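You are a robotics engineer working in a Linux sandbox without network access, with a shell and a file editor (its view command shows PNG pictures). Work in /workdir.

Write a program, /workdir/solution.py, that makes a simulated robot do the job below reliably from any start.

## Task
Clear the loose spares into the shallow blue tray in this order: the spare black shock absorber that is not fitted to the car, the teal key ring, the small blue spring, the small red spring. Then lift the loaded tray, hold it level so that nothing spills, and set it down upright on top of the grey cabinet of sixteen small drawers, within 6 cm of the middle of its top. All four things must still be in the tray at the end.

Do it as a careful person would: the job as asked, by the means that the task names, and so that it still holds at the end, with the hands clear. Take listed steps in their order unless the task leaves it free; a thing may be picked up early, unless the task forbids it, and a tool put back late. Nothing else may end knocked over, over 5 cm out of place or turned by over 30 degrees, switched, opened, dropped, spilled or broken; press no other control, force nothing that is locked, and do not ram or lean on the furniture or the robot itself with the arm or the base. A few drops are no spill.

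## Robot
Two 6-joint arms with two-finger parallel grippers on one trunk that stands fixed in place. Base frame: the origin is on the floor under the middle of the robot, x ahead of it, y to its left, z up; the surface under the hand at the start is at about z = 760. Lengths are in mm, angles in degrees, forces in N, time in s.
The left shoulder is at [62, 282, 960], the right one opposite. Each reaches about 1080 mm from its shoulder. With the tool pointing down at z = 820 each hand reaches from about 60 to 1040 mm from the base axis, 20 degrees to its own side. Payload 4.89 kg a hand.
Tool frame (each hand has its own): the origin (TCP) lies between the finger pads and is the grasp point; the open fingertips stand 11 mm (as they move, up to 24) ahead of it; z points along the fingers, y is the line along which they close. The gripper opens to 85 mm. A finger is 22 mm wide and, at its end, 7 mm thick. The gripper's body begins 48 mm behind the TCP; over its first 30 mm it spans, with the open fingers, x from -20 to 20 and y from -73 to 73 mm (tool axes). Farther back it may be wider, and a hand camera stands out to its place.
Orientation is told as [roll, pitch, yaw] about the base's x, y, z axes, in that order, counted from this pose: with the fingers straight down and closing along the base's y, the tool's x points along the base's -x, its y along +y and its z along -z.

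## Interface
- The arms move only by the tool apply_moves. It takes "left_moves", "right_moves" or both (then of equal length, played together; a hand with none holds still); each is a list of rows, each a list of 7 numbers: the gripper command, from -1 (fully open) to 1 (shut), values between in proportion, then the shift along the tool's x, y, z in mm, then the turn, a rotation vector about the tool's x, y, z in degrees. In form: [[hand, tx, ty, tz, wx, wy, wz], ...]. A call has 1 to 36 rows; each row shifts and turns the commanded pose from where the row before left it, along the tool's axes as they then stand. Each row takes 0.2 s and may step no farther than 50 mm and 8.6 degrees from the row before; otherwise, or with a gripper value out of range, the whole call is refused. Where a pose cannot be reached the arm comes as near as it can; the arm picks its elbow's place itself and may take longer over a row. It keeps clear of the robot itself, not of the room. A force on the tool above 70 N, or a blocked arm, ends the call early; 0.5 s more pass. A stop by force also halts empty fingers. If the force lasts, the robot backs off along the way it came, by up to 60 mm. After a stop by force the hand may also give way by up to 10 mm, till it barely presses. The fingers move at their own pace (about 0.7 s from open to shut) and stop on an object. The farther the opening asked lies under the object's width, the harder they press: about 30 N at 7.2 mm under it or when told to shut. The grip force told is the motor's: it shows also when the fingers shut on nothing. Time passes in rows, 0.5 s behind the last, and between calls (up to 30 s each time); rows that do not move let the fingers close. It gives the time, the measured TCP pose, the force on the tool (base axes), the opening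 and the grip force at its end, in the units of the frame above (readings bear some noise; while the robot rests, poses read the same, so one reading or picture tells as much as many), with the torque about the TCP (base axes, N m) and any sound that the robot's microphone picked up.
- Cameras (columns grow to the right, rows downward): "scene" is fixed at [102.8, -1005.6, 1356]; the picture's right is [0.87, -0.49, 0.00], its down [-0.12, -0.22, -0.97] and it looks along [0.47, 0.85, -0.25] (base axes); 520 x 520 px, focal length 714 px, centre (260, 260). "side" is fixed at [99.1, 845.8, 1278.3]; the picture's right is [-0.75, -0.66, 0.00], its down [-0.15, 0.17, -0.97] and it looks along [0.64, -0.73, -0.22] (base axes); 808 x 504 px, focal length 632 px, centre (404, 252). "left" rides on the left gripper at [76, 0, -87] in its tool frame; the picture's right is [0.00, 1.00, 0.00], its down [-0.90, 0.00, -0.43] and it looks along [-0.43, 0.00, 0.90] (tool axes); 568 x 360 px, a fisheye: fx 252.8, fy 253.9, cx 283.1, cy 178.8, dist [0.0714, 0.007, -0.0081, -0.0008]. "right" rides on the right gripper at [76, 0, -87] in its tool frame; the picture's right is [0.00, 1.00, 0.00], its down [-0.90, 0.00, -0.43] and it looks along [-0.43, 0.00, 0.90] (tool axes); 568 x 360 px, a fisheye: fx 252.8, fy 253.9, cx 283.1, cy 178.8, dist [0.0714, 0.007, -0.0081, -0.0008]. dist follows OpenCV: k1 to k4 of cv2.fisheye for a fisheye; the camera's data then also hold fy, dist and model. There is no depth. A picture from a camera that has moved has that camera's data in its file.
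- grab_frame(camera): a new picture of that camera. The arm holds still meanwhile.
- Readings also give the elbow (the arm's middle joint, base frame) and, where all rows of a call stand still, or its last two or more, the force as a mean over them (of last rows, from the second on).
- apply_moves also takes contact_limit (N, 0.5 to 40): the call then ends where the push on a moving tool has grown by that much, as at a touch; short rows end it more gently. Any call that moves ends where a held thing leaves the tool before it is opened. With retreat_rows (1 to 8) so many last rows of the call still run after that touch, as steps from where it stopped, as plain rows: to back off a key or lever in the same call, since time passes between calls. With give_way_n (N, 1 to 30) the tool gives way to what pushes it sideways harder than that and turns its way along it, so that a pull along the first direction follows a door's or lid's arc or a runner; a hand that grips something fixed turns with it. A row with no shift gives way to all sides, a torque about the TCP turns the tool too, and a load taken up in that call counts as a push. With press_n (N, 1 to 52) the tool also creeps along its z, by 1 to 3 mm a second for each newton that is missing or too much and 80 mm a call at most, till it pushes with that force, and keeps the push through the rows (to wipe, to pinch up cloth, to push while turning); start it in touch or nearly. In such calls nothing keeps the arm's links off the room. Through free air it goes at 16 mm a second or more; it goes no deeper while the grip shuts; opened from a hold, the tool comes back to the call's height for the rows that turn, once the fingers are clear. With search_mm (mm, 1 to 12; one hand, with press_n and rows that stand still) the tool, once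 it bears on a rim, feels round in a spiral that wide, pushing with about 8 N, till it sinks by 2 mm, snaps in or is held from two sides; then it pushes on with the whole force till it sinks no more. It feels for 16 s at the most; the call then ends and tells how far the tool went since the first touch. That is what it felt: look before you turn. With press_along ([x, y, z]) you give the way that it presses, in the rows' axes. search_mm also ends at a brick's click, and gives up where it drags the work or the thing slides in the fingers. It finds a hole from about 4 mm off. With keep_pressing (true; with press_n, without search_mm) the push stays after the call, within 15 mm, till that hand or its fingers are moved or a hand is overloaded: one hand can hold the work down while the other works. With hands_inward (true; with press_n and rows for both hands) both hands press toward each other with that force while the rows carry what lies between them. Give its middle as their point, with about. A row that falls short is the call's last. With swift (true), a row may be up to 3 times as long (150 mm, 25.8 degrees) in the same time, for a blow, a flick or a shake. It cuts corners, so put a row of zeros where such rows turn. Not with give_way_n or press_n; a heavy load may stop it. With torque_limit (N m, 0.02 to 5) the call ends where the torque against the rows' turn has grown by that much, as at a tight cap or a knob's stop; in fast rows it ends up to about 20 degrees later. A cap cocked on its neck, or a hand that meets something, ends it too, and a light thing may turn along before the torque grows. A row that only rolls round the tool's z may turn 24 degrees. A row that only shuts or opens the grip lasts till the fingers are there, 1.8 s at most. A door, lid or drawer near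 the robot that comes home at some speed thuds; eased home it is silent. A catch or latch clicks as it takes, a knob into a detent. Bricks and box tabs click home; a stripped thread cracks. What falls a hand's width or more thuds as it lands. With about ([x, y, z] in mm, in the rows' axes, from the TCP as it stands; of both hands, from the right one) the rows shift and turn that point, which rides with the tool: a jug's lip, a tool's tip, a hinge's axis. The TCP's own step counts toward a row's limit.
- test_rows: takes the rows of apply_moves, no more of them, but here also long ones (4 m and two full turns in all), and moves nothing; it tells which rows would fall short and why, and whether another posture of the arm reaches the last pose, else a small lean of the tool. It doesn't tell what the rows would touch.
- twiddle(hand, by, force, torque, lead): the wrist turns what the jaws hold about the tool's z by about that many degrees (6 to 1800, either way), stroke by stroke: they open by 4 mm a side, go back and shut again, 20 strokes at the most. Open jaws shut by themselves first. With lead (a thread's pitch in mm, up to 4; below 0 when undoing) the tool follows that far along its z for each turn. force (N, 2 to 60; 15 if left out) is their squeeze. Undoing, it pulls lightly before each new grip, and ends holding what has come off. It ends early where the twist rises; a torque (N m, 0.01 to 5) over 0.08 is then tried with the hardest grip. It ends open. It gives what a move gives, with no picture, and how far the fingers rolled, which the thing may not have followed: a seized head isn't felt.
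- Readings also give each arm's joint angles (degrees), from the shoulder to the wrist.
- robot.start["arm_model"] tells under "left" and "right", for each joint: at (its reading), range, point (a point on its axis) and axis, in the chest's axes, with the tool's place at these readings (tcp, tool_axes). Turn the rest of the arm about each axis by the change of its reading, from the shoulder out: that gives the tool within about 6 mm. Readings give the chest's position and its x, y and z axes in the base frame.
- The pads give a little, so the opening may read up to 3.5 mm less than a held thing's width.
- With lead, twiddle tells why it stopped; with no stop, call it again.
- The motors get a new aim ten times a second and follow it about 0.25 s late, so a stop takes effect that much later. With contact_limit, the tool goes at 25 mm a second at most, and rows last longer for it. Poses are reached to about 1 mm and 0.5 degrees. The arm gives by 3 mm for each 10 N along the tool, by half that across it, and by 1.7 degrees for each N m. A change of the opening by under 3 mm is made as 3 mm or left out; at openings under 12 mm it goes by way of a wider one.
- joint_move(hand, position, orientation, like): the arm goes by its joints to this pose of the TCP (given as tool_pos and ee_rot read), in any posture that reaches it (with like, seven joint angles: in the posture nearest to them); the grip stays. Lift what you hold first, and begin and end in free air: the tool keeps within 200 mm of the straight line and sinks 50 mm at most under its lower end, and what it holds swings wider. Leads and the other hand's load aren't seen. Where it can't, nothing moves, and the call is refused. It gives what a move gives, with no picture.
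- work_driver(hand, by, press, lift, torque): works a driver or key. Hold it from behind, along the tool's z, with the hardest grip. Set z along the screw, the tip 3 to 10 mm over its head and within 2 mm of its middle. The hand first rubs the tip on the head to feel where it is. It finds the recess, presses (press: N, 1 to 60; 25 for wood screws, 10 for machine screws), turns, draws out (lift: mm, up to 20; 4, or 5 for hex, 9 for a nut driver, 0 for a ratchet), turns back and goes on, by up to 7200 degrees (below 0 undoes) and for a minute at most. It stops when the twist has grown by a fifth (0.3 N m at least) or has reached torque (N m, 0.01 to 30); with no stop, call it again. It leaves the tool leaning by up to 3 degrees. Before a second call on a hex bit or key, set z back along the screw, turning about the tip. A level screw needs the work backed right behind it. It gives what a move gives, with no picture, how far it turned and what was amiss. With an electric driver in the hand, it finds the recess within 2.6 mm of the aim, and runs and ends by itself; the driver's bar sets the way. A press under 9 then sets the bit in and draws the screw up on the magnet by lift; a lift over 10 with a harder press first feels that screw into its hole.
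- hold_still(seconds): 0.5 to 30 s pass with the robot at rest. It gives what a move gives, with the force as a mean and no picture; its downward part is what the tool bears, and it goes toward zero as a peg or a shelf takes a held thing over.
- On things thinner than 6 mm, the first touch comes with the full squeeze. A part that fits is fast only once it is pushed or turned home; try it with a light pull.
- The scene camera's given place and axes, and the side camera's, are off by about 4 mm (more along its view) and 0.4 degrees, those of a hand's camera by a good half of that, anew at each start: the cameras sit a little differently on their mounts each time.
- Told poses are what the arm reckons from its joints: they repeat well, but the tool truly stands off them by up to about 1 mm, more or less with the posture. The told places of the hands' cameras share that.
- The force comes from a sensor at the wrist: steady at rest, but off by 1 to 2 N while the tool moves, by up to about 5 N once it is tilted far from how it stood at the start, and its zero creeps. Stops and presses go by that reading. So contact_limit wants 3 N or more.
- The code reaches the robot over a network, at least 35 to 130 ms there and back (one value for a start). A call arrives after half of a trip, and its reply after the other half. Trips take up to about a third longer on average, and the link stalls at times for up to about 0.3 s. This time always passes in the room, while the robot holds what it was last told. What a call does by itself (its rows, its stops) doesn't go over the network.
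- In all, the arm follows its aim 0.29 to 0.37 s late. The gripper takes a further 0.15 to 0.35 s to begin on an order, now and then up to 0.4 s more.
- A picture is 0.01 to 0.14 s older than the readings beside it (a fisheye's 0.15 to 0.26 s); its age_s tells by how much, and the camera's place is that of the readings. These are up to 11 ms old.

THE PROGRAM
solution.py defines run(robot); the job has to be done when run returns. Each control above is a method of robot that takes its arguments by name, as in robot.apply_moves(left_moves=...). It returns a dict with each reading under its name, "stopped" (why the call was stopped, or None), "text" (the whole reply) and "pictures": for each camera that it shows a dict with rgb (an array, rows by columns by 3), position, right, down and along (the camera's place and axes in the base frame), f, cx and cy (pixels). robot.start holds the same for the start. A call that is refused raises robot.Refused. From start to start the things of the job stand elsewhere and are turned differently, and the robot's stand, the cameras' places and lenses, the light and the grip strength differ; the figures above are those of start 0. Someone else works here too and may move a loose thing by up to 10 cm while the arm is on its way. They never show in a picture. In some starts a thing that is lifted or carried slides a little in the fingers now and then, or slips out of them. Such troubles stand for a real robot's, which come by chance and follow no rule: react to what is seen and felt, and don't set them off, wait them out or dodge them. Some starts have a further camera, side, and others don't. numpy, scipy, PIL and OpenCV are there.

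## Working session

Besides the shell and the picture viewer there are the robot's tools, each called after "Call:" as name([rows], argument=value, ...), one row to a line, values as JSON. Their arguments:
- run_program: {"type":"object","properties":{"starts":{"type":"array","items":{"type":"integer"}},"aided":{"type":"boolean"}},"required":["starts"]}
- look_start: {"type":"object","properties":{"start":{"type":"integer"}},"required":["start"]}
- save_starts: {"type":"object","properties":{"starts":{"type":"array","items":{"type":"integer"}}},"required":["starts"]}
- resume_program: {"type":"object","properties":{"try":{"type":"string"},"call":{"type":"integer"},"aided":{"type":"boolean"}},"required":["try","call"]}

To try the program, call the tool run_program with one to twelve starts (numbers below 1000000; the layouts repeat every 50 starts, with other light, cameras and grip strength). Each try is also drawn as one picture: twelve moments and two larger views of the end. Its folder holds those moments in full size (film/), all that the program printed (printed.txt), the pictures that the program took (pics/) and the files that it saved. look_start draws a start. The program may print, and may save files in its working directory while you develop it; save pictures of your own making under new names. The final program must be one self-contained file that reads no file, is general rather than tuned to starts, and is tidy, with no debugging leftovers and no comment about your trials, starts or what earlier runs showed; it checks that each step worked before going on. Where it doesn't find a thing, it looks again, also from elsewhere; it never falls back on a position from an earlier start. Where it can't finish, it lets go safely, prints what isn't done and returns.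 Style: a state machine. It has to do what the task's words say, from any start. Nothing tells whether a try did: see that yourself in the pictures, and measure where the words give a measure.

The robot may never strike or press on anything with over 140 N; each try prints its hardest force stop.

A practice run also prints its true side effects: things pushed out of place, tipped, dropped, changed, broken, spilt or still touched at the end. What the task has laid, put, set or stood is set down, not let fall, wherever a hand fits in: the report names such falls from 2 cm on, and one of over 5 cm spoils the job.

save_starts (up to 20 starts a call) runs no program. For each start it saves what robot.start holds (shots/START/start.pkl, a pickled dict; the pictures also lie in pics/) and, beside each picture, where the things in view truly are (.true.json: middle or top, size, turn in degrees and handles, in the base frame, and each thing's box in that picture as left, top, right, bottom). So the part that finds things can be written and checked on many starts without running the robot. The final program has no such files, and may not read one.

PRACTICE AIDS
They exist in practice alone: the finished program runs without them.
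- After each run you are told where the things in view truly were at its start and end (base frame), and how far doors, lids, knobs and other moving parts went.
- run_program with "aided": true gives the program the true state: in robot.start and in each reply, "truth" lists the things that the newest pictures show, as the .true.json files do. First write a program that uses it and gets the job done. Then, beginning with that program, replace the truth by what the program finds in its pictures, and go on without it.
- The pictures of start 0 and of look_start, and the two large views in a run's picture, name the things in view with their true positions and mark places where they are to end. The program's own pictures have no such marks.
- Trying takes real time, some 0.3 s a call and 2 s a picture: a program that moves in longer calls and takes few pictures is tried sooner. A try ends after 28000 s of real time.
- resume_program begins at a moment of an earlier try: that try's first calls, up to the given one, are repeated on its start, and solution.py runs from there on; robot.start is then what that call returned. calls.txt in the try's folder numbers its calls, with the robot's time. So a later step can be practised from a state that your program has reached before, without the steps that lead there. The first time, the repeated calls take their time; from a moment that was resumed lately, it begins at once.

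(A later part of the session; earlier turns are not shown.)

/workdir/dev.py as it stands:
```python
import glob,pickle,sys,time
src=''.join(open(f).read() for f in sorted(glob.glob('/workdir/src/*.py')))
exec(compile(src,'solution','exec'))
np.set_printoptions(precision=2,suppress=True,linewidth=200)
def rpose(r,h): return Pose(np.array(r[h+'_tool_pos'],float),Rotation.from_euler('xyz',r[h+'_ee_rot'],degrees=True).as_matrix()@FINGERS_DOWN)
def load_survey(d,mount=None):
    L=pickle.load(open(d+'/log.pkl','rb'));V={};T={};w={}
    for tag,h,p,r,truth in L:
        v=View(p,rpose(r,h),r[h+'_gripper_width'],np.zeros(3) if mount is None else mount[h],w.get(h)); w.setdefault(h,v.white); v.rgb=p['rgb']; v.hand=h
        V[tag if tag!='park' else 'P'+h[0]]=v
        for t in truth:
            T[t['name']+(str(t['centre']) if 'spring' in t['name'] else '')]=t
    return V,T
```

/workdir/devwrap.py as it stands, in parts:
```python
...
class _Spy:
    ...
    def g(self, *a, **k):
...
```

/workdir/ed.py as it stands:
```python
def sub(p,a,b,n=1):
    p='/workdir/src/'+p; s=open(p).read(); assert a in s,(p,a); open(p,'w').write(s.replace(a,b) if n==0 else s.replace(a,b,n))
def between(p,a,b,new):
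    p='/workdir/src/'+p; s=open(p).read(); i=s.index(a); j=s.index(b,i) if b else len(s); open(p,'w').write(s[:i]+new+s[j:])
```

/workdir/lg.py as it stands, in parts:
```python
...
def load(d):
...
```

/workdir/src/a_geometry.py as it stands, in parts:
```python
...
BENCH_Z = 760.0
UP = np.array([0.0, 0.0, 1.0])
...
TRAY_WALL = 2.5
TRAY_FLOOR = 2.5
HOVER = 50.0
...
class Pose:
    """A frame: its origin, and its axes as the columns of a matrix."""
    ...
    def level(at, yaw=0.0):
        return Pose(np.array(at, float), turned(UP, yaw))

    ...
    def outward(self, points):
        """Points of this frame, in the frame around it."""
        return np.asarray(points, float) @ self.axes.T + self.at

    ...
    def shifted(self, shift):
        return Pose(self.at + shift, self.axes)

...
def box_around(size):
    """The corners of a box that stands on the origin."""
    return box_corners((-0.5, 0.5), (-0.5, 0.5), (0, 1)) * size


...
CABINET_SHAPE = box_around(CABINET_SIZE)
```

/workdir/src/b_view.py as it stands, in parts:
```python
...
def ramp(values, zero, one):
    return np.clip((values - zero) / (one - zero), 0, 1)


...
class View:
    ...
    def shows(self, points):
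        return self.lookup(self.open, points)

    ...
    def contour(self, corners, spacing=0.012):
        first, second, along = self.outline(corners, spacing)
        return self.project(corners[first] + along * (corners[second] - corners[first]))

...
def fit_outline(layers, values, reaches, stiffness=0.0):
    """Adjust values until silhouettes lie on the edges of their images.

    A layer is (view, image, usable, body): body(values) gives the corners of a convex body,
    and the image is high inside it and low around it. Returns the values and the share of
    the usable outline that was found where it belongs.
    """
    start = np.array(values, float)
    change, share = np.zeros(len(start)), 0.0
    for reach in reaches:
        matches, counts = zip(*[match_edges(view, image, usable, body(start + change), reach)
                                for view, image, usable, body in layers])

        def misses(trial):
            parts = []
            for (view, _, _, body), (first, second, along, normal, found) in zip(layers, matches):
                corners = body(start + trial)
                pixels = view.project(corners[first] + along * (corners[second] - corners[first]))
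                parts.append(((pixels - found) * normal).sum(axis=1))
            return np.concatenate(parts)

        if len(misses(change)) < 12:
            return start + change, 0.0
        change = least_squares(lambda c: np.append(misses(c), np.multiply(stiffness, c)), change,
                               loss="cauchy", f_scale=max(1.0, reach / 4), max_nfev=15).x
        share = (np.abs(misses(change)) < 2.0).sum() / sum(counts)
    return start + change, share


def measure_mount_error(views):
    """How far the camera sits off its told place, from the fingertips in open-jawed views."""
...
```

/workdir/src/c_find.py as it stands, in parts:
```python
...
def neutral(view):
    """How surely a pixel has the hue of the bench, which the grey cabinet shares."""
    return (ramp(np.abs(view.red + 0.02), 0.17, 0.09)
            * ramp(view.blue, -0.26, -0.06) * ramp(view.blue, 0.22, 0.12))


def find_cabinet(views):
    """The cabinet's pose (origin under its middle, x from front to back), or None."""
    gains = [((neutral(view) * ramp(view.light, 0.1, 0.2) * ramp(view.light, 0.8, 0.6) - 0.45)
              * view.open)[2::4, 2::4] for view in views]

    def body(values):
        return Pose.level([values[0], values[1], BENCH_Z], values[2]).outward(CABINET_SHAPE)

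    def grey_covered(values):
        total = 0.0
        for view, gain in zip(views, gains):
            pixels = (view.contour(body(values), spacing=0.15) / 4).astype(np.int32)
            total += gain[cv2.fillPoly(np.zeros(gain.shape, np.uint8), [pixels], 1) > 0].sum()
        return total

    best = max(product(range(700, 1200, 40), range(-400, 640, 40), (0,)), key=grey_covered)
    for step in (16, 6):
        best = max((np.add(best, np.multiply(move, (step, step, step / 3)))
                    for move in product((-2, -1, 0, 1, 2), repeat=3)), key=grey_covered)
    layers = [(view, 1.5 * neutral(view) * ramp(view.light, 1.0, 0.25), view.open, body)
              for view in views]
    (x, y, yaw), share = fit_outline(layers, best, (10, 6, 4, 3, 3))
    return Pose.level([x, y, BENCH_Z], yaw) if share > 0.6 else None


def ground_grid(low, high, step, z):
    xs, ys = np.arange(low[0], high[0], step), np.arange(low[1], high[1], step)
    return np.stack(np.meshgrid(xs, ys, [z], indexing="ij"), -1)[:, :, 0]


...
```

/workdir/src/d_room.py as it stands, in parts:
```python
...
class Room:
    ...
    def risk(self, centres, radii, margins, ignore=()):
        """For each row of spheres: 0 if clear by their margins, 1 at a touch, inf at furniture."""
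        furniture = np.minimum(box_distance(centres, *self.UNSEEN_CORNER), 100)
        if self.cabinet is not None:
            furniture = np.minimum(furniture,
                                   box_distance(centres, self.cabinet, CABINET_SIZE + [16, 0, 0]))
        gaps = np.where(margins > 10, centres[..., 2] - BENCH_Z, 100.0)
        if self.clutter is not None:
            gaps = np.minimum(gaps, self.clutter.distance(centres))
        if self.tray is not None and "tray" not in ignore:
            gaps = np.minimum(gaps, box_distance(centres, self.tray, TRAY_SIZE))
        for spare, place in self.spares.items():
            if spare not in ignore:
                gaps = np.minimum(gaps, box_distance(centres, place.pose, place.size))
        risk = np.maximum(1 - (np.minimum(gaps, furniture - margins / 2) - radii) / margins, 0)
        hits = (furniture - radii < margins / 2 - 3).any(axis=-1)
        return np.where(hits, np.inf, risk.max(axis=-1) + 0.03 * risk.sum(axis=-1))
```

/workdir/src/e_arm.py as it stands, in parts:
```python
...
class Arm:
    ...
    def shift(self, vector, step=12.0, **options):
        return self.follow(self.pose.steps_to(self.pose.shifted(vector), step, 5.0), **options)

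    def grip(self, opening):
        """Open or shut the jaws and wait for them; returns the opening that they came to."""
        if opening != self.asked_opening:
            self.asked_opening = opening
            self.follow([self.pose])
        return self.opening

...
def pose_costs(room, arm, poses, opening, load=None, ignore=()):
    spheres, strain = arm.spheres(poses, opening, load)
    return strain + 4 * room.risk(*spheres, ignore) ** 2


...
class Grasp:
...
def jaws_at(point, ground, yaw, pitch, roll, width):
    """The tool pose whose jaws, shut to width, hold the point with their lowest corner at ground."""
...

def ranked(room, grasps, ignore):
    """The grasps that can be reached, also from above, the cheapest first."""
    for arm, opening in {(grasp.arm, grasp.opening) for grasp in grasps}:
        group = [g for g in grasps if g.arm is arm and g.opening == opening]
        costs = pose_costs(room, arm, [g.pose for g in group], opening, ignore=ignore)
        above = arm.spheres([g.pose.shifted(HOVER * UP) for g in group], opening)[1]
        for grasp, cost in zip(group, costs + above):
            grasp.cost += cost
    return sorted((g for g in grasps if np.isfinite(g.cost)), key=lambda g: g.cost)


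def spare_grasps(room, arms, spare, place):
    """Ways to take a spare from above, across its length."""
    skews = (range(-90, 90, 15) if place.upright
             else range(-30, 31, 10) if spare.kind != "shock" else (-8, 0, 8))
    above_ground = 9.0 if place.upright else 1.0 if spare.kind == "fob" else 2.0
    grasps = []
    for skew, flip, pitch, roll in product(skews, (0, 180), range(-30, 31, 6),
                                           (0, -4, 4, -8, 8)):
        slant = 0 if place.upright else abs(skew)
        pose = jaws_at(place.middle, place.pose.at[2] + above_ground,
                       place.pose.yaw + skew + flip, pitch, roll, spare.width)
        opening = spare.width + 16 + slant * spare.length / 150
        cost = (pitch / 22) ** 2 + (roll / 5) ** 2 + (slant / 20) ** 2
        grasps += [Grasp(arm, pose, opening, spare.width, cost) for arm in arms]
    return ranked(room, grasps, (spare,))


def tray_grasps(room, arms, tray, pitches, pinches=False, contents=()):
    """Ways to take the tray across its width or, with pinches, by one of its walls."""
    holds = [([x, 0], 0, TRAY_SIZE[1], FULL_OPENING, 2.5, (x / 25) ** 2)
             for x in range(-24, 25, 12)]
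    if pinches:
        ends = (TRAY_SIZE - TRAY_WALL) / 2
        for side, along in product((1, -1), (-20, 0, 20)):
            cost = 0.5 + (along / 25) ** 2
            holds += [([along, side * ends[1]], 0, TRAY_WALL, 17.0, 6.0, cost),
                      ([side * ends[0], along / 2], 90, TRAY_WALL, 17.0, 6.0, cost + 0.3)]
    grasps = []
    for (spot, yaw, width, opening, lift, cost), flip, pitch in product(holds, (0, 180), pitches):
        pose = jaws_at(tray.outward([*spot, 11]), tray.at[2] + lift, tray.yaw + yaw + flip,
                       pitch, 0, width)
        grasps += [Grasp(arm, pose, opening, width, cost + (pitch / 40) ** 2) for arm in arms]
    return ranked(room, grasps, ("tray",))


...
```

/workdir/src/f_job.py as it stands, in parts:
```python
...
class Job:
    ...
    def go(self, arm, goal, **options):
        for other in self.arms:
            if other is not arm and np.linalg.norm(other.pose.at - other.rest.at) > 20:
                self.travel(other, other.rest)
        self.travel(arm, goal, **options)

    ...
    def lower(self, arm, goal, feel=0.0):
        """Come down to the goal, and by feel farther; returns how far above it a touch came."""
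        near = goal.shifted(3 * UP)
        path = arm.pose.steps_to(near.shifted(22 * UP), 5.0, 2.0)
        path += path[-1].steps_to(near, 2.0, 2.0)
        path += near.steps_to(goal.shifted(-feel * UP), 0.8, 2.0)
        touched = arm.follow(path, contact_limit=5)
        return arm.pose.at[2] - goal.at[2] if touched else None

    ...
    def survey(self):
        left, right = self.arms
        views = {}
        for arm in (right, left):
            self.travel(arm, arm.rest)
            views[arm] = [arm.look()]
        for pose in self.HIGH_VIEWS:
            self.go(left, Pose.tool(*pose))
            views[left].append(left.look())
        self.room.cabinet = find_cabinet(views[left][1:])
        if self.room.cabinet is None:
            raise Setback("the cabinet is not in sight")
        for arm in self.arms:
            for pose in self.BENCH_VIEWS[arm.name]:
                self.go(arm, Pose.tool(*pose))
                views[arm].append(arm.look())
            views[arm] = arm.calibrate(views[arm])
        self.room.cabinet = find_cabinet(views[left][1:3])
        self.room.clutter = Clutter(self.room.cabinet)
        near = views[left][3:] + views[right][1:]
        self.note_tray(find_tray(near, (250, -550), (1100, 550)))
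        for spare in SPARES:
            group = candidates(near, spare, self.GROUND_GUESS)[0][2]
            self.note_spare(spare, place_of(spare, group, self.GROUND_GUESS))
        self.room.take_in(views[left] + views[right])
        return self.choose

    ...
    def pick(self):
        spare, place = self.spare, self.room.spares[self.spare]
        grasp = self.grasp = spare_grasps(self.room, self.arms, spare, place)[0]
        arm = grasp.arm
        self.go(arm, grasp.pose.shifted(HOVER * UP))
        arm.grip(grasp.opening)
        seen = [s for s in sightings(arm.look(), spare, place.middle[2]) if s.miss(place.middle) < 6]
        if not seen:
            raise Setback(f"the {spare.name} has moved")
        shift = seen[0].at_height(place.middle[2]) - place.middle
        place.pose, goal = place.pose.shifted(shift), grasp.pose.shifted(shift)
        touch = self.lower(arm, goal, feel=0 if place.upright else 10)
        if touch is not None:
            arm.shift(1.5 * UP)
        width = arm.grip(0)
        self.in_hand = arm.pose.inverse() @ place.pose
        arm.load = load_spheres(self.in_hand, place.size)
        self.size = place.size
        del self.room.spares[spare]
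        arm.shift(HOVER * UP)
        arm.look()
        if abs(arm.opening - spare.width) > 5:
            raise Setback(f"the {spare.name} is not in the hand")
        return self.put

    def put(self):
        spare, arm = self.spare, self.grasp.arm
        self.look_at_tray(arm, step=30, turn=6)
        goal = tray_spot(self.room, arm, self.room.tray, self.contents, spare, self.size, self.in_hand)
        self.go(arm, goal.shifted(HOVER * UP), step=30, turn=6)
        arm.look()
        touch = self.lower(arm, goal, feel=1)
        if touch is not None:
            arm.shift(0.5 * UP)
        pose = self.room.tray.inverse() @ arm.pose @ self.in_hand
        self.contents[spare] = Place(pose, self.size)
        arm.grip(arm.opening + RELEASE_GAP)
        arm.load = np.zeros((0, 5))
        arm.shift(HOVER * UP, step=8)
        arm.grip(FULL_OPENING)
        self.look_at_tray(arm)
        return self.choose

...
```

```bash
cd /workdir && cat > tab2.py <<'E'
import json,glob,os,numpy as np
def truth(s):
    th={}
    for f in glob.glob(f'shots/{s}/pics/*.true.json'):
        for t in json.load(open(f))['things']:
            th.setdefault(t['name'],{})[tuple(t.get('centre',t.get('top')))]=t
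    return th
if __name__=='__main__':
  for s in range(30):
    th=truth(s); c=[k for n in th if 'cabinet top' in n for k in th[n]]
    c=np.array(c[0]) if c else None
    o=[]
    for n in('key ring','parts tray','shock spring'):
        for k,t in th.get(n,{}).items(): o.append('%s (%d,%d) %d'%(n[:3],k[0]-c[0]+985,k[1]-c[1]+315,t['yaw']))
    print(s,c[:2].astype(int),' '.join(o))
E
python tab2.py; python - <<'E'
from lg import *
for d in sorted(glob.glob('runs/004_*')):
    V,T=load_survey(d)
    m={h:measure_mount_error([v for v in V.values() if v.hand==h]) for h in('left','right')}
    V,T=load_survey(d,m)
    true=[np.array(t.get('top')) for k,t in T.items() if 'cabinet top' in k][0]
    c=find_cabinet([V['L0'],V['L1']])
    def body(values): return Pose.level([values[0], values[1], BENCH_Z], values[2]).outward(CABINET_SHAPE)
    vs=[v for v in V.values() if v.shows(c.outward(CABINET_SHAPE)).sum()>=2]
    layers=[(v,1.5*neutral(v)*ramp(v.light,1.0,0.25),v.open,body) for v in vs]
    r,sh=fit_outline(layers,[*c.at[:2],c.yaw],(6,4,3,3))
    def body2(values): return Pose.level([values[0], values[1], BENCH_Z], values[2]).outward(box_around(np.array(values[3:])))
    r2,sh2=fit_outline([(a,b,u,body2) for a,b,u,_ in layers],[*r,160,400,300],(4,3,3))
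    print(d[-7:],(c.at-true)[:2],round(c.yaw,1),'all',len(vs),r[:2]-true[:2],round(r[2],1),round(sh,2),'free',r2[:2]-true[:2],r2[2:],m['left'],m['right'])
E
```

```text
0 [985 315] key (908,76) 180 par (586,48) -111 sho (800,190) -4 sho (691,40) -150
1 [985 265] key (839,-61) 91 par (833,253) 107 sho (627,-230) -141 sho (549,-204) 40
2 [985 315] key (840,27) 62 par (627,33) 14 sho (790,169) -126 sho (763,55) 21
3 [935 265] key (1013,27) 117 par (582,42) -31 sho (668,-118) 8 sho (592,-310) -64
4 [935 265] key (843,-151) -50 par (614,39) -140 sho (787,196) -172 sho (675,-225) 71
5 [935 315] key (882,-10) -87 par (834,226) 71 sho (772,-36) 27 sho (657,-166) -164
6 [935 265] key (856,8) 50 par (674,72) -173 sho (746,-16) 0 sho (582,77) -125
7 [985 265] key (936,35) 176 par (689,86) 3 sho (716,-162) -114 sho (562,23) -97
8 [935 215] key (867,66) -132 par (570,55) -157 sho (732,11) 153 sho (673,-204) -35
9 [935 265] key (905,50) 94 par (573,73) 4 sho (484,-81) 42 sho (722,-27) 169
10 [935 315] key (1016,31) 178 par (690,79) 90 sho (754,-47) 17 sho (663,-56) -141
11 [935 265] key (849,-50) 24 par (683,-121) -130 sho (664,-27) 158 sho (606,-28) 142
12 [935 265] key (840,26) -138 par (652,81) -2 sho (633,-82) 112 sho (670,-128) 162
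13 [985 215] key (891,7) -143 par (852,187) 106 sho (553,89) -158 sho (622,-2) 132
14 [985 315] key (943,23) 92 par (504,59) -151 sho (748,-148) 10 sho (622,46) -117
15 [985 215] key (912,-21) -123 par (613,64) -94 sho (737,-102) -95 sho (534,-25) -111
16 [985 215] key (847,-137) -101 par (694,58) 180 sho (824,152) 18 sho (604,-284) -73
17 [985 315] key (970,67) -10 par (845,187) -71 sho (659,-106) 147 sho (663,-52) 167
18 [985 265] key (918,60) 135 par (588,16) -94 sho (481,-47) 42 sho (677,-53) -73
19 [935 315] key (847,17) 148 par (826,253) 175 sho (606,-45) -50 sho (595,-238) 25
20 [935 215] key (1006,39) -82 par (522,40) 52 sho (641,79) 177 sho (640,-107) 14
21 [935 215] key (921,-20) -104 par (616,14) 20 sho (727,65) 87 sho (745,24) 96
22 [985 315] key (905,9) -38 par (681,-17) 84 sho (656,-116) -41 sho (746,-60) 147
23 [935 315] key (954,52) -153 par (704,-72) 48 sho (739,-210) -110 sho (595,-266) 59
24 [985 265] key (954,24) 20 par (837,210) 159 sho (646,78) 63 sho (549,-297) 169
25 [935 315] key (851,-137) -70 par (625,42) -9 sho (751,70) -13 sho (531,22) 110
26 [935 215] key (911,16) 67 par (515,34) 68 sho (626,46) -69 sho (705,-192) 28
27 [935 215] key (833,-129) -72 par (585,24) 159 sho (736,16) 106 sho (736,-224) 141
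28 [935 265] key (834,-188) -89 par (577,1) -99 sho (689,-56) -162 sho (612,-217) -164
29 [935 315] key (897,-30) 123 par (646,67) 177 sho (639,-14) -21 sho (715,-235) -50
_start1 [-0.62 -0.94] -0.3 all 6 [-1.05 -0.55] 0.1 0.86 free [-1.94 -1.99] [  0.17 157.91 396.33 299.13] [-2.07 -0.75  2.39] [-2.38  0.03 -0.07]
start10 [-2.9 -0. ] -0.5 all 8 [-0.44 -0.08] 0.1 0.88 free [-1.25 -0.68] [  0.22 158.48 398.06 297.13] [-4.4   0.39  0.08] [-1.7  -0.81 -0.79]
start11 [-2.62  0.24] 0.0 all 6 [-0.91 -0.17] 0.2 0.89 free [-1.27 -1.02] [  0.3  159.27 397.33 297.61] [-2.21  1.04  1.9 ] [-1.04  0.06 -2.33]
start13 [-0.21 -0.06] 0.3 all 6 [-0.17 -0.42] 0.2 0.86 free [-0.22 -1.  ] [  0.25 159.29 398.38 298.35] [-4.06  1.52  6.69] [-0.72  0.19 -2.66]
start16 [-0.2  -0.34] 0.2 all 7 [-0.38  0.47] 0.3 0.91 free [-1.78 -0.31] [  0.24 156.73 398.53 300.58] [ 0.27  1.75 -0.58] [-2.01  1.08  3.83]
start19 [-2.21 -1.79] -0.2 all 8 [-1.57 -1.78] 0.1 0.86 free [-2.22 -2.14] [  0.1  158.63 398.35 298.48] [-1.65  0.59  2.56] [ 0.52 -0.89  0.84]
_start3 [-2.85  0.59] -0.1 all 8 [ 0.05 -0.42] 0.1 0.85 free [-0.24 -0.91] [  0.18 159.3  398.9  296.36] [-0.92 -2.9   3.31] [-2.95 -0.8   2.24]
_start8 [-2.62  0.02] -0.1 all 7 [-1.01 -0.21] 0.0 0.91 free [-1.89 -0.8 ] [  0.04 157.55 399.19 297.77] [ 1.09 -1.47 -1.85] [ 0.47 -0.35 -0.52]
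```

```bash
cd /workdir && python - <<'E'
from ed import *
between('c_find.py','def find_cabinet','def ground_grid','''def cabinet_corners(values):
    return Pose.level([values[0], values[1], BENCH_Z], values[2]).outward(CABINET_SHAPE)


def fit_cabinet(views, guess):
    """Refine the cabinet's pose on its outline, or return None."""
    layers = [(view, 1.5 * neutral(view) * ramp(view.light, 1.0, 0.25), view.open, cabinet_corners)
              for view in views if view.shows(guess.outward(CABINET_SHAPE)).sum() > 1]
    (x, y, yaw), share = fit_outline(layers, [*guess.at[:2], guess.yaw], (10, 6, 4, 3, 3))
    return Pose.level([x, y, BENCH_Z], yaw) if share > 0.6 else None


def find_cabinet(views):
    """The cabinet's pose (origin under its middle, x from front to back), or None."""
    gains = [((neutral(view) * ramp(view.light, 0.1, 0.2) * ramp(view.light, 0.8, 0.6) - 0.45)
              * view.open)[2::4, 2::4] for view in views]

    def grey_covered(values):
        total = 0.0
        for view, gain in zip(views, gains):
            pixels = (view.contour(cabinet_corners(values), spacing=0.15) / 4).astype(np.int32)
            total += gain[cv2.fillPoly(np.zeros(gain.shape, np.uint8), [pixels], 1) > 0].sum()
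        return total

    best = max(product(range(700, 1200, 40), range(-400, 640, 40), (0,)), key=grey_covered)
    for step in (16, 6):
        best = max((np.add(best, np.multiply(move, (step, step, step / 3)))
                    for move in product((-2, -1, 0, 1, 2), repeat=3)), key=grey_covered)
    return fit_cabinet(views, Pose.level([*best[:2], BENCH_Z], best[2]))


''')
sub('b_view.py','''    for reach in reaches:
''','''    for reach in reaches if layers else ():
''')
sub('f_job.py','find_cabinet(views[left][1:3])','fit_cabinet(views[left] + views[right], self.room.cabinet)')
sub('d_room.py','CABINET_SIZE + [16, 0, 0]','CABINET_SIZE + [6, 0, 0]')
sub('a_geometry.py','TRAY_FLOOR = 2.5','TRAY_FLOOR = 4.0')
between('e_arm.py','def ranked','def tray_grasps','''def ranked(room, grasps, ignore):
    """The grasps that can be reached, also from above, the cheapest first."""
    for arm, opening in {(grasp.arm, grasp.opening) for grasp in grasps}:
        group = [g for g in grasps if g.arm is arm and g.opening == opening]
        costs = [pose_costs(room, arm, [g.pose.shifted(lift * UP) for g in group], opening,
                            ignore=ignore) for lift in (0, HOVER)]
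        for grasp, cost in zip(group, np.max(costs, axis=0)):
            grasp.cost += cost
    return sorted((g for g in grasps if np.isfinite(g.cost)), key=lambda g: g.cost)


def spare_grasps(room, arms, spare, place):
    """Ways to take a spare from above, across its length; the jaws square up a skewed one."""
    skews = (range(-90, 90, 15) if place.upright
             else {"shock": (-8, 0, 8), "spring": (-20, -10, 0, 10, 20),
                   "fob": range(-50, 51, 10)}[spare.kind])
    above_ground = 9.0 if place.upright else 1.0
    grasps = []
    for skew, flip, pitch, roll in product(skews, (0, 180), range(-36, 37, 6), (0, -4, 4, -8, 8)):
        slant = 0 if place.upright else np.radians(skew)
        pose = jaws_at(place.middle, place.pose.at[2] + above_ground,
                       place.pose.yaw + skew + flip, pitch, roll, spare.width)
        opening = round(np.hypot(spare.length * np.sin(slant), spare.width * np.cos(slant))) + 15
        cost = (pitch / 22) ** 2 + (roll / 5) ** 2 + (slant / 0.4) ** 2
        grasps += [Grasp(arm, pose, opening, spare.width, cost) for arm in arms]
    return ranked(room, grasps, (spare,))


''')
sub('f_job.py','''        self.go(arm, grasp.pose.shifted(HOVER * UP))
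        arm.grip(grasp.opening)
''','''        arm.grip(grasp.opening)
        self.go(arm, grasp.pose.shifted(HOVER * UP))
''')
sub('f_job.py','''        if touch is not None:
            arm.shift(1.5 * UP)
''','''        if not place.upright:
            place.pose = place.pose.shifted((arm.pose.at[2] - goal.at[2] + 2) * UP)
            arm.shift(2 * UP)
''')
sub('f_job.py','contact_limit=5','contact_limit=4')
sub('f_job.py','self.lower(arm, goal, feel=1)','self.lower(arm, goal, feel=3)')
E
./mk.sh
```

```text
1331 solution.py
```

Call:
run_program(starts=[0], aided=true)

```text
start 0: the program ran to its end; ended at 131 s after 66 calls; force stops 0; side effects: none; picture: runs/008_start0/film.png
truly, at the start (base frame, mm): shock absorber middle [884.0, -228.0, 781.0], turned -90.0 degrees; parts tray middle [586.0, 48.0, 770.0], turned -111.0 degrees; key ring middle [908.0, 76.0, 777.0], turned 180.0 degrees; shock spring middle [800.0, 190.0, 772.0], turned -4.0 degrees; shock spring middle [691.0, 40.0, 772.0], turned -150.0 degrees; small parts cabinet top top [985.0, 315.0, 1060.0], turned -90.0 degrees
truly, at the end (base frame, mm): shock absorber middle [592.0, 65.0, 772.0], turned 177.0 degrees; parts tray middle [586.0, 48.0, 770.0], turned -111.0 degrees; key ring middle [918.0, 104.0, 769.0], turned -177.0 degrees; shock spring middle [800.0, 190.0, 772.0], turned -4.0 degrees; shock spring middle [691.0, 40.0, 772.0], turned -150.0 degrees; small parts cabinet top top [985.0, 315.0, 1060.0], turned -90.0 degrees; 12.4 mm ball bearing middle [978.0, 157.0, 847.0], turned -90.0 degrees; 12.4 mm ball bearing middle [978.0, 157.0, 774.0], turned -90.0 degrees; 10 mm ball bearing middle [938.0, 183.0, 774.0], turned -90.0 degrees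; lower bearings drawer middle [980.0, 169.0, 789.0], slid to 0.0 (shut 0.0, open 125.0); upper bearings drawer middle [980.0, 169.0, 862.0], slid to 0.0 (shut 0.0, open 125.0); 14.8 mm ball bearing middle [1018.0, 177.0, 847.0], turned -90.0 degrees; plastic pit board middle [940.0, -73.0, 767.0], turned -90.0 degrees; lower washers drawer middle [980.0, 169.0, 935.0], slid to 0.0 (shut 0.0, open 125.0); hex driver middle [1037.0, -61.0, 849.0], turned -95.0 degrees; 34 mm spur gear middle [978.0, 254.0, 847.0], turned -90.0 degrees
truly, parts that move: upper wheel nuts drawer slides from 0 (shut) to 125 (open) mm: 0 at the start, 0 to 0 on the way, 0 at the end; upper washers drawer slides from 0 (shut) to 125 (open) mm: 0 at the start, 0 to 0 on the way, 0 at the end; drive pins drawer slides from 0 (shut) to 125 (open) mm: 0 at the start, 0 to 0 on the way, 0 at the end; lower wheel nuts drawer slides from 0 (shut) to 125 (open) mm: 0 at the start, 0 to 0 on the way, 0 at the end; upper screws drawer slides from 0 (shut) to 125 (open) mm: 0 at the start, 0 to 0 on the way, 0 at the end; lower washers drawer slides from 0 (shut) to 125 (open) mm: 0 at the start, 0 to 0 on the way, 0 at the end; shocks drawer slides from 0 (shut) to 125 (open) mm: 0 at the start, 0 to 0 on the way, 0 at the end; upper spur gears drawer slides from 0 (shut) to 125 (open) mm: 0 at the start, 0 to 0 on the way, 0 at the end
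Setback: the key ring is not in the hand.
```

```bash
cd /workdir && sed -n '/noted tray/,$p' runs/008_start0/log.txt | cut -c1-170
```

```text
  noted tray [585.7 46.1 760.0] yaw 68.6 tilt 0.0
  noted shock absorber [879.8 -226.8 775.7] yaw 79.0 tilt 0.0 [62.0 18.0 16.0]
  noted key ring [912.9 76.2 774.3] yaw 170.6 tilt 0.0 [44.0 17.0 7.0]
  noted blue spring [799.5 187.0 760.0] yaw 0.0 tilt 0.0 [14.0 14.0 24.0]
  noted red spring [691.6 37.7 760.0] yaw 0.0 tilt 0.0 [14.0 14.0 24.0]
  cabinet [985.1 311.6 760.0] yaw 0.1 tilt 0.0 mounts [-1.6 0.5 0.4] [-1.2 2.1 2.8]
== choose  cpu 6
== locate shock absorber cpu 6
   #30 apply r n32 t53 [875.0 -281.5 912.4] [-0.2 -15.8 0.1] w 85.3 0.0 F [-0.3 -1.0 1.0] 
   #31 look 14 r shock abs [884.0 -228.0 781.0] -90 | parts tra [586.0 48.0 770.0] -111 | key ring [908.0 76.0 777.0] 180 | shock spr [800.0 190.0 772.0] -4 | shock spr [
   #32 apply r n5 t55 [873.2 -171.6 911.4] [-0.3 -15.9 0.2] w 85.3 0.1 F [0.0 -1.7 1.0] 
   #33 look 15 r 
  noted shock absorber [881.5 -227.1 775.8] yaw 82.0 tilt 0.0 [62.0 18.0 16.0]
== pick shock absorber cpu 7
   #34 apply r n1 t58 [873.2 -171.9 911.5] [-0.2 -15.9 0.2] w 33.2 0.1 F [-0.1 -1.8 0.9] 
   #35 apply r n15 t62 [881.8 -227.0 851.0] [0.0 -0.2 81.8] w 33.2 0.0 F [0.2 0.1 0.0] 
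   #36 look 16 r 
   #37 apply r n35 t70 [883.9 -226.1 796.3] [0.0 -0.1 81.7] w 33.2 0.1 F [-0.2 -0.4 1.0] stopped in row 33 (right hand): the force on the tool changed by as much as was a
  lower goal [883.6 -226.1 800.8] yaw 82 pitch -0 roll 0 touch -4.5213540254484315 cost 0.1
   #38 apply r n1 t70 [884.1 -226.3 798.2] [0.1 -0.2 81.7] w 33.2 0.1 F [-0.2 -0.1 0.2] 
   #39 apply r n1 t72 [884.1 -226.3 798.4] [0.1 -0.2 81.7] w 15.9 29.7 F [-0.4 0.0 0.3] 
   #40 apply r n5 t74 [883.6 -226.2 848.2] [0.1 -0.2 81.7] w 15.9 29.9 F [0.1 -0.1 -0.2] 
   #41 look 17 r shock abs [884.0 -228.0 831.0] -90
== put shock absorber cpu 8
   #42 apply r n17 t78 [584.2 95.0 872.3] [-0.2 0.4 90.2] w 15.9 29.5 F [0.2 -0.4 0.1] 
   #43 look 18 r shock abs [585.0 94.0 855.0] -82
  noted tray [585.6 48.7 760.0] yaw 68.7 tilt 0.0
   #44 apply r n20 t83 [591.9 65.0 839.1] [0.1 -0.3 -11.7] w 15.9 29.9 F [-0.2 -0.1 0.0] 
   #45 look 19 r shock abs [591.0 65.0 821.0] 177
   #46 apply r n26 t89 [592.7 65.0 789.7] [0.1 -0.3 -11.6] w 15.9 29.9 F [-0.3 -0.2 0.5] stopped in row 26 (right hand): the force on the tool changed by as much as was a
  lower goal [592.0 64.9 789.1] yaw -12 pitch 0 roll -0 touch 0.618632637260589 cost 0.1
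   #47 apply r n1 t90 [592.6 65.0 789.7] [0.1 -0.3 -11.6] w 15.9 30.0 F [-0.3 0.0 0.1] 
   #48 apply r n1 t92 [592.7 65.0 789.7] [0.1 -0.3 -11.6] w 20.5 0.0 F [-0.2 -0.1 0.0] 
   #49 apply r n7 t94 [592.3 64.9 840.0] [0.1 -0.3 -11.6] w 20.5 0.0 F [-0.1 -0.4 -0.1] 
   #50 apply r n1 t95 [592.3 64.9 840.1] [0.1 -0.3 -11.6] w 85.3 0.2 F [-0.2 -0.4 0.0] 
   #51 apply r n4 t97 [635.8 48.4 874.5] [0.3 0.1 0.0] w 85.3 0.0 F [-0.2 0.2 0.3] 
   #52 look 20 r shock abs [592.0 65.0 772.0] 177
  noted tray [586.3 48.1 760.0] yaw 68.7 tilt 0.0
== choose shock absorber cpu 8
== locate key ring cpu 8
   #53 apply r n16 t101 [381.1 -379.8 1201.1] [-0.1 0.0 0.0] w 85.3 0.0 F [0.1 0.0 -0.1] 
   #54 apply l n18 t106 [872.0 21.7 898.7] [0.4 -31.9 0.1] w 85.3 0.0 F [-0.6 0.6 0.4] 
   #55 look 21 l 
   #56 apply l n15 t110 [872.9 132.4 899.3] [-0.3 -31.9 -0.1] w 85.3 0.1 F [-0.8 0.6 0.8] 
   #57 look 22 l 
  noted key ring [916.1 77.3 773.3] yaw 168.9 tilt 0.0 [44.0 17.0 7.0]
== pick key ring cpu 9
   #58 apply r n1 t112 [381.3 -379.7 1201.2] [-0.2 0.1 -0.1] w 46.4 0.1 F [-0.1 -0.1 0.2] 
   #59 apply l n16 t116 [378.3 379.0 1198.1] [0.0 -0.6 -0.2] w 85.3 0.1 F [-0.2 -0.2 0.2] 
   #60 apply r n20 t120 [903.4 72.5 851.8] [4.2 -36.0 29.0] w 46.4 0.0 F [0.2 -3.7 1.5] 
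   #61 look 23 r 
   #62 apply r n35 t127 [904.2 71.3 798.6] [4.1 -36.1 29.0] w 46.4 0.3 F [1.0 -3.2 2.2] stopped in row 30 (right hand): the force on the tool changed by as much as was as
  lower goal [903.5 71.8 801.0] yaw 29 pitch 36 roll -4 touch -2.384217275742344 cost 7.5
   #63 apply r n1 t128 [904.3 71.2 800.5] [4.2 -36.1 29.0] w 46.4 0.1 F [0.4 -3.4 1.4] 
   #64 apply r n1 t130 [904.2 71.3 803.5] [3.8 -36.4 28.9] w 12.7 29.5 F [-0.4 -3.4 5.7] 
   #65 apply r n5 t131 [904.0 71.4 821.8] [4.0 -36.2 28.9] w 0.0 21.8 F [-0.1 -3.1 1.4] stopped in row 3 (right hand): the held thing left the tool; the commanded pose is
   #66 look 24 r key ring [918.0 104.0 769.0] -177
  !! pick the key ring is not in the hand
```

```bash
cd /workdir && python lg.py runs/008_start0 "[21,22,23,24]" 2 1.2; ls runs/008_start0/film
```

```text
00_0s.png
01_12s.png
02_18s.png
03_31s.png
04_42s.png
05_58s.png
06_70s.png
07_83s.png
08_95s.png
09_110s.png
10_116s.png
11_131s.png
```

View /workdir/v/a.png

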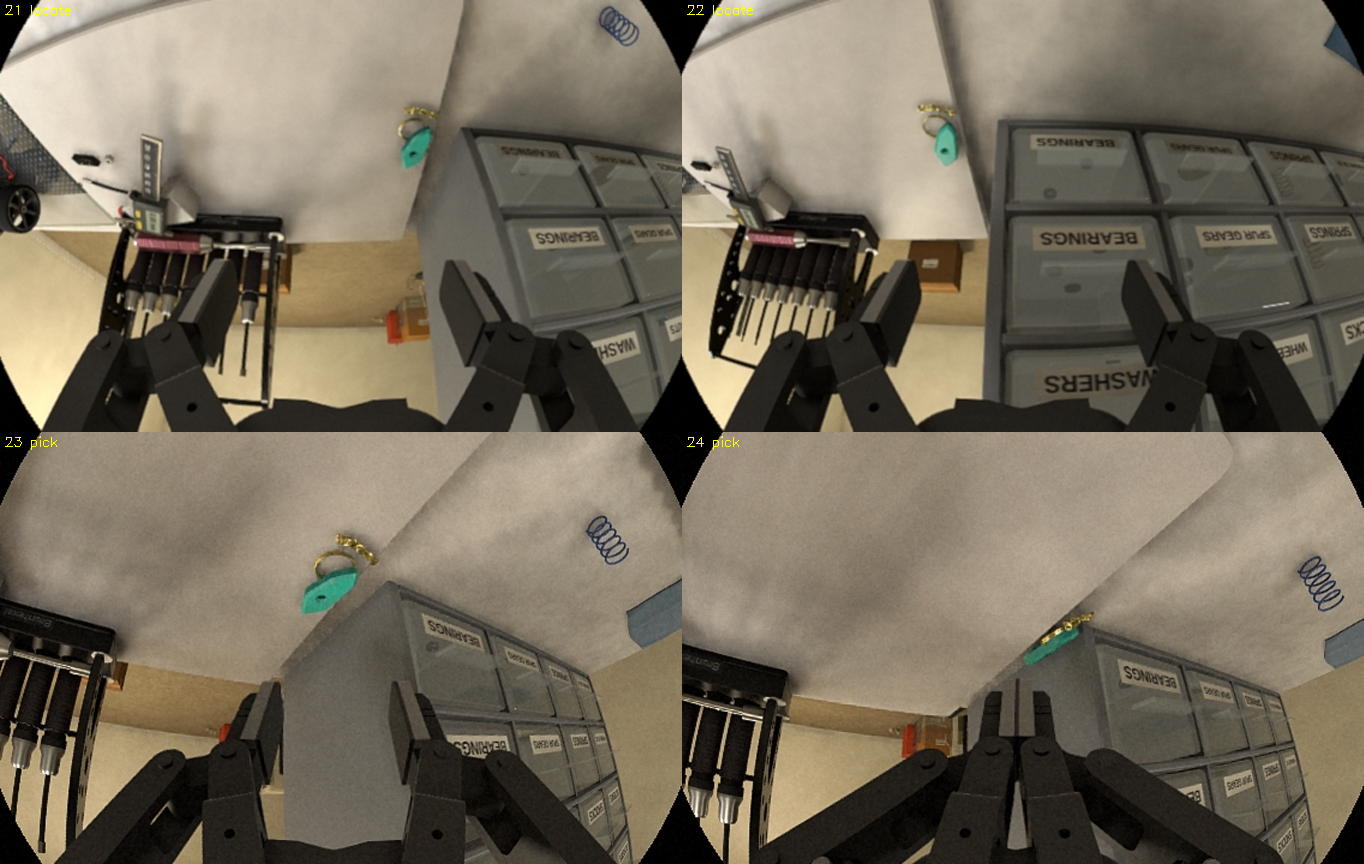

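Call:
run_program(starts=[11], aided=true)

```text
start 11: the program ran to its end; ended at 112 s after 64 calls; force stops 0; side effects: none; picture: runs/009_start11/film.png
truly, at the start (base frame, mm): shock absorber middle [834.0, -278.0, 781.0], turned -90.0 degrees; parts tray middle [633.0, -171.0, 770.0], turned -130.0 degrees; key ring middle [799.0, -100.0, 777.0], turned 24.0 degrees; shock spring middle [614.0, -77.0, 772.0], turned 158.0 degrees; shock spring middle [556.0, -78.0, 772.0], turned 142.0 degrees; small parts cabinet top top [935.0, 265.0, 1060.0], turned -90.0 degrees
truly, at the end (base frame, mm): shock absorber middle [620.0, -183.0, 772.0], turned -31.0 degrees; parts tray middle [633.0, -171.0, 770.0], turned -130.0 degrees; key ring middle [806.0, -196.0, 777.0], turned 46.0 degrees; shock spring middle [614.0, -77.0, 772.0], turned 158.0 degrees; shock spring middle [556.0, -78.0, 772.0], turned 142.0 degrees; small parts cabinet top top [935.0, 265.0, 1060.0], turned -90.0 degrees; plastic pit board middle [890.0, -123.0, 767.0], turned -90.0 degrees; digital caliper middle [884.0, -187.0, 805.0], turned -90.0 degrees; wheel hex spacer middle [868.0, -221.0, 776.0], turned -90.0 degrees; small sealed box middle [919.0, -189.0, 786.0], turned -90.0 degrees; wire connector middle [866.0, -246.0, 776.0], turned -90.0 degrees; nut driver middle [961.0, -163.0, 803.0], turned -90.0 degrees; hex driver middle [987.0, -111.0, 849.0], turned -95.0 degrees; hex driver middle [985.0, -131.0, 849.0], turned -95.0 degrees; hex driver middle [983.0, -152.0, 849.0], turned -95.0 degrees; tinned wire offcut middle [904.0, -251.0, 775.0], turned -90.0 degrees
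truly, parts that move: upper wheel nuts drawer slides from 0 (shut) to 125 (open) mm: 0 at the start, 0 to 0 on the way, 0 at the end; drive pins drawer slides from 0 (shut) to 125 (open) mm: 0 at the start, 0 to 0 on the way, 0 at the end; upper washers drawer slides from 0 (shut) to 125 (open) mm: 0 at the start, 0 to 0 on the way, 0 at the end; upper screws drawer slides from 0 (shut) to 125 (open) mm: 0 at the start, 0 to 0 on the way, 0 at the end; lower wheel nuts drawer slides from 0 (shut) to 125 (open) mm: 0 at the start, 0 to 0 on the way, 0 at the end; shocks drawer slides from 0 (shut) to 125 (open) mm: 0 at the start, 0 to 0 on the way, 0 at the end; lower washers drawer slides from 0 (shut) to 125 (open) mm: 0 at the start, 0 to 0 on the way, 0 at the end; lower screws drawer slides from 0 (shut) to 125 (open) mm: 0 at the start, 0 to 0 on the way, 0 at the end
Setback: the key ring is not in the hand.
```

```bash
cd /workdir && sed -n '/locate key/,$p' runs/009_start11/log.txt | cut -c1-170 | grep -v "^==.*choose"; python - <<'E'
from tab2 import *
for n,d in truth(11).items():
    for k,t in d.items(): print({a:b for a,b in t.items() if a!='box'})
E
```

```text
== locate key ring cpu 9
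   #53 apply r n6 t96 [822.9 -159.5 902.0] [0.0 0.2 0.1] w 84.8 0.1 F [-0.8 -0.3 -0.4] 
   #54 look 21 r 
   #55 apply r n5 t98 [824.1 -51.0 902.4] [-0.1 0.1 0.0] w 84.8 0.0 F [-1.0 -0.3 0.1] 
   #56 look 22 r 
  noted key ring [795.1 -105.5 772.0] yaw 13.1 tilt 0.0 [44.0 17.0 7.0]
== pick key ring cpu 9
   #57 apply r n1 t100 [824.1 -51.0 902.1] [0.0 -0.1 0.0] w 32.0 0.0 F [-0.4 0.2 -0.4] 
   #58 apply r n4 t102 [795.5 -105.6 847.4] [0.1 -0.1 13.2] w 32.0 0.0 F [0.0 0.5 0.4] 
   #59 look 23 r 
   #60 apply r n35 t108 [794.1 -105.6 796.5] [0.1 0.0 13.1] w 32.0 0.0 F [-0.7 0.1 0.9] stopped in row 27 (right hand): the force on the tool changed by as much as was as
  lower goal [794.6 -105.3 797.0] yaw 13 pitch -0 roll 0 touch -0.5045332337139143 cost 0.0
   #61 apply r n1 t109 [794.1 -105.7 798.6] [0.1 0.0 13.1] w 32.0 0.2 F [-0.3 0.7 -0.3] 
   #62 apply r n1 t110 [794.0 -105.6 798.6] [-0.4 0.1 13.1] w 0.0 30.2 F [-0.2 0.5 -0.3] 
   #63 apply r n5 t112 [794.2 -105.5 847.9] [-0.4 0.1 13.1] w 0.0 30.7 F [-0.5 1.3 -0.2] 
   #64 look 24 r key ring [806.0 -196.0 777.0] 46
  !! pick the key ring is not in the hand
{'name': 'shock absorber', 'centre': [834.0, -278.0, 781.0], 'size': [61.0, 22.0, 16.0], 'yaw': -90.0, 'tilt': 0, 'foot_top_z': [773.0, 789.0]}
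{'name': 'parts tray', 'centre': [633.0, -171.0, 770.0], 'size': [100.0, 75.0, 20.0], 'yaw': -130.0, 'tilt': 0, 'foot_top_z': [760.0, 780.0]}
{'name': 'key ring', 'centre': [799.0, -100.0, 777.0], 'size': [57.0, 23.0, 7.0], 'yaw': 24.0, 'tilt': 0, 'foot_top_z': [773.0, 780.0]}
{'name': 'shock spring', 'centre': [614.0, -77.0, 772.0], 'size': [15.0, 14.0, 24.0], 'yaw': 158.0, 'tilt': 0, 'foot_top_z': [760.0, 784.0]}
{'name': 'shock spring', 'centre': [556.0, -78.0, 772.0], 'size': [15.0, 14.0, 24.0], 'yaw': 142.0, 'tilt': 0, 'foot_top_z': [760.0, 784.0]}
{'name': 'small parts cabinet top', 'top': [935.0, 265.0, 1060.0], 'size': [388.0, 148.0], 'yaw': -90.0}
```

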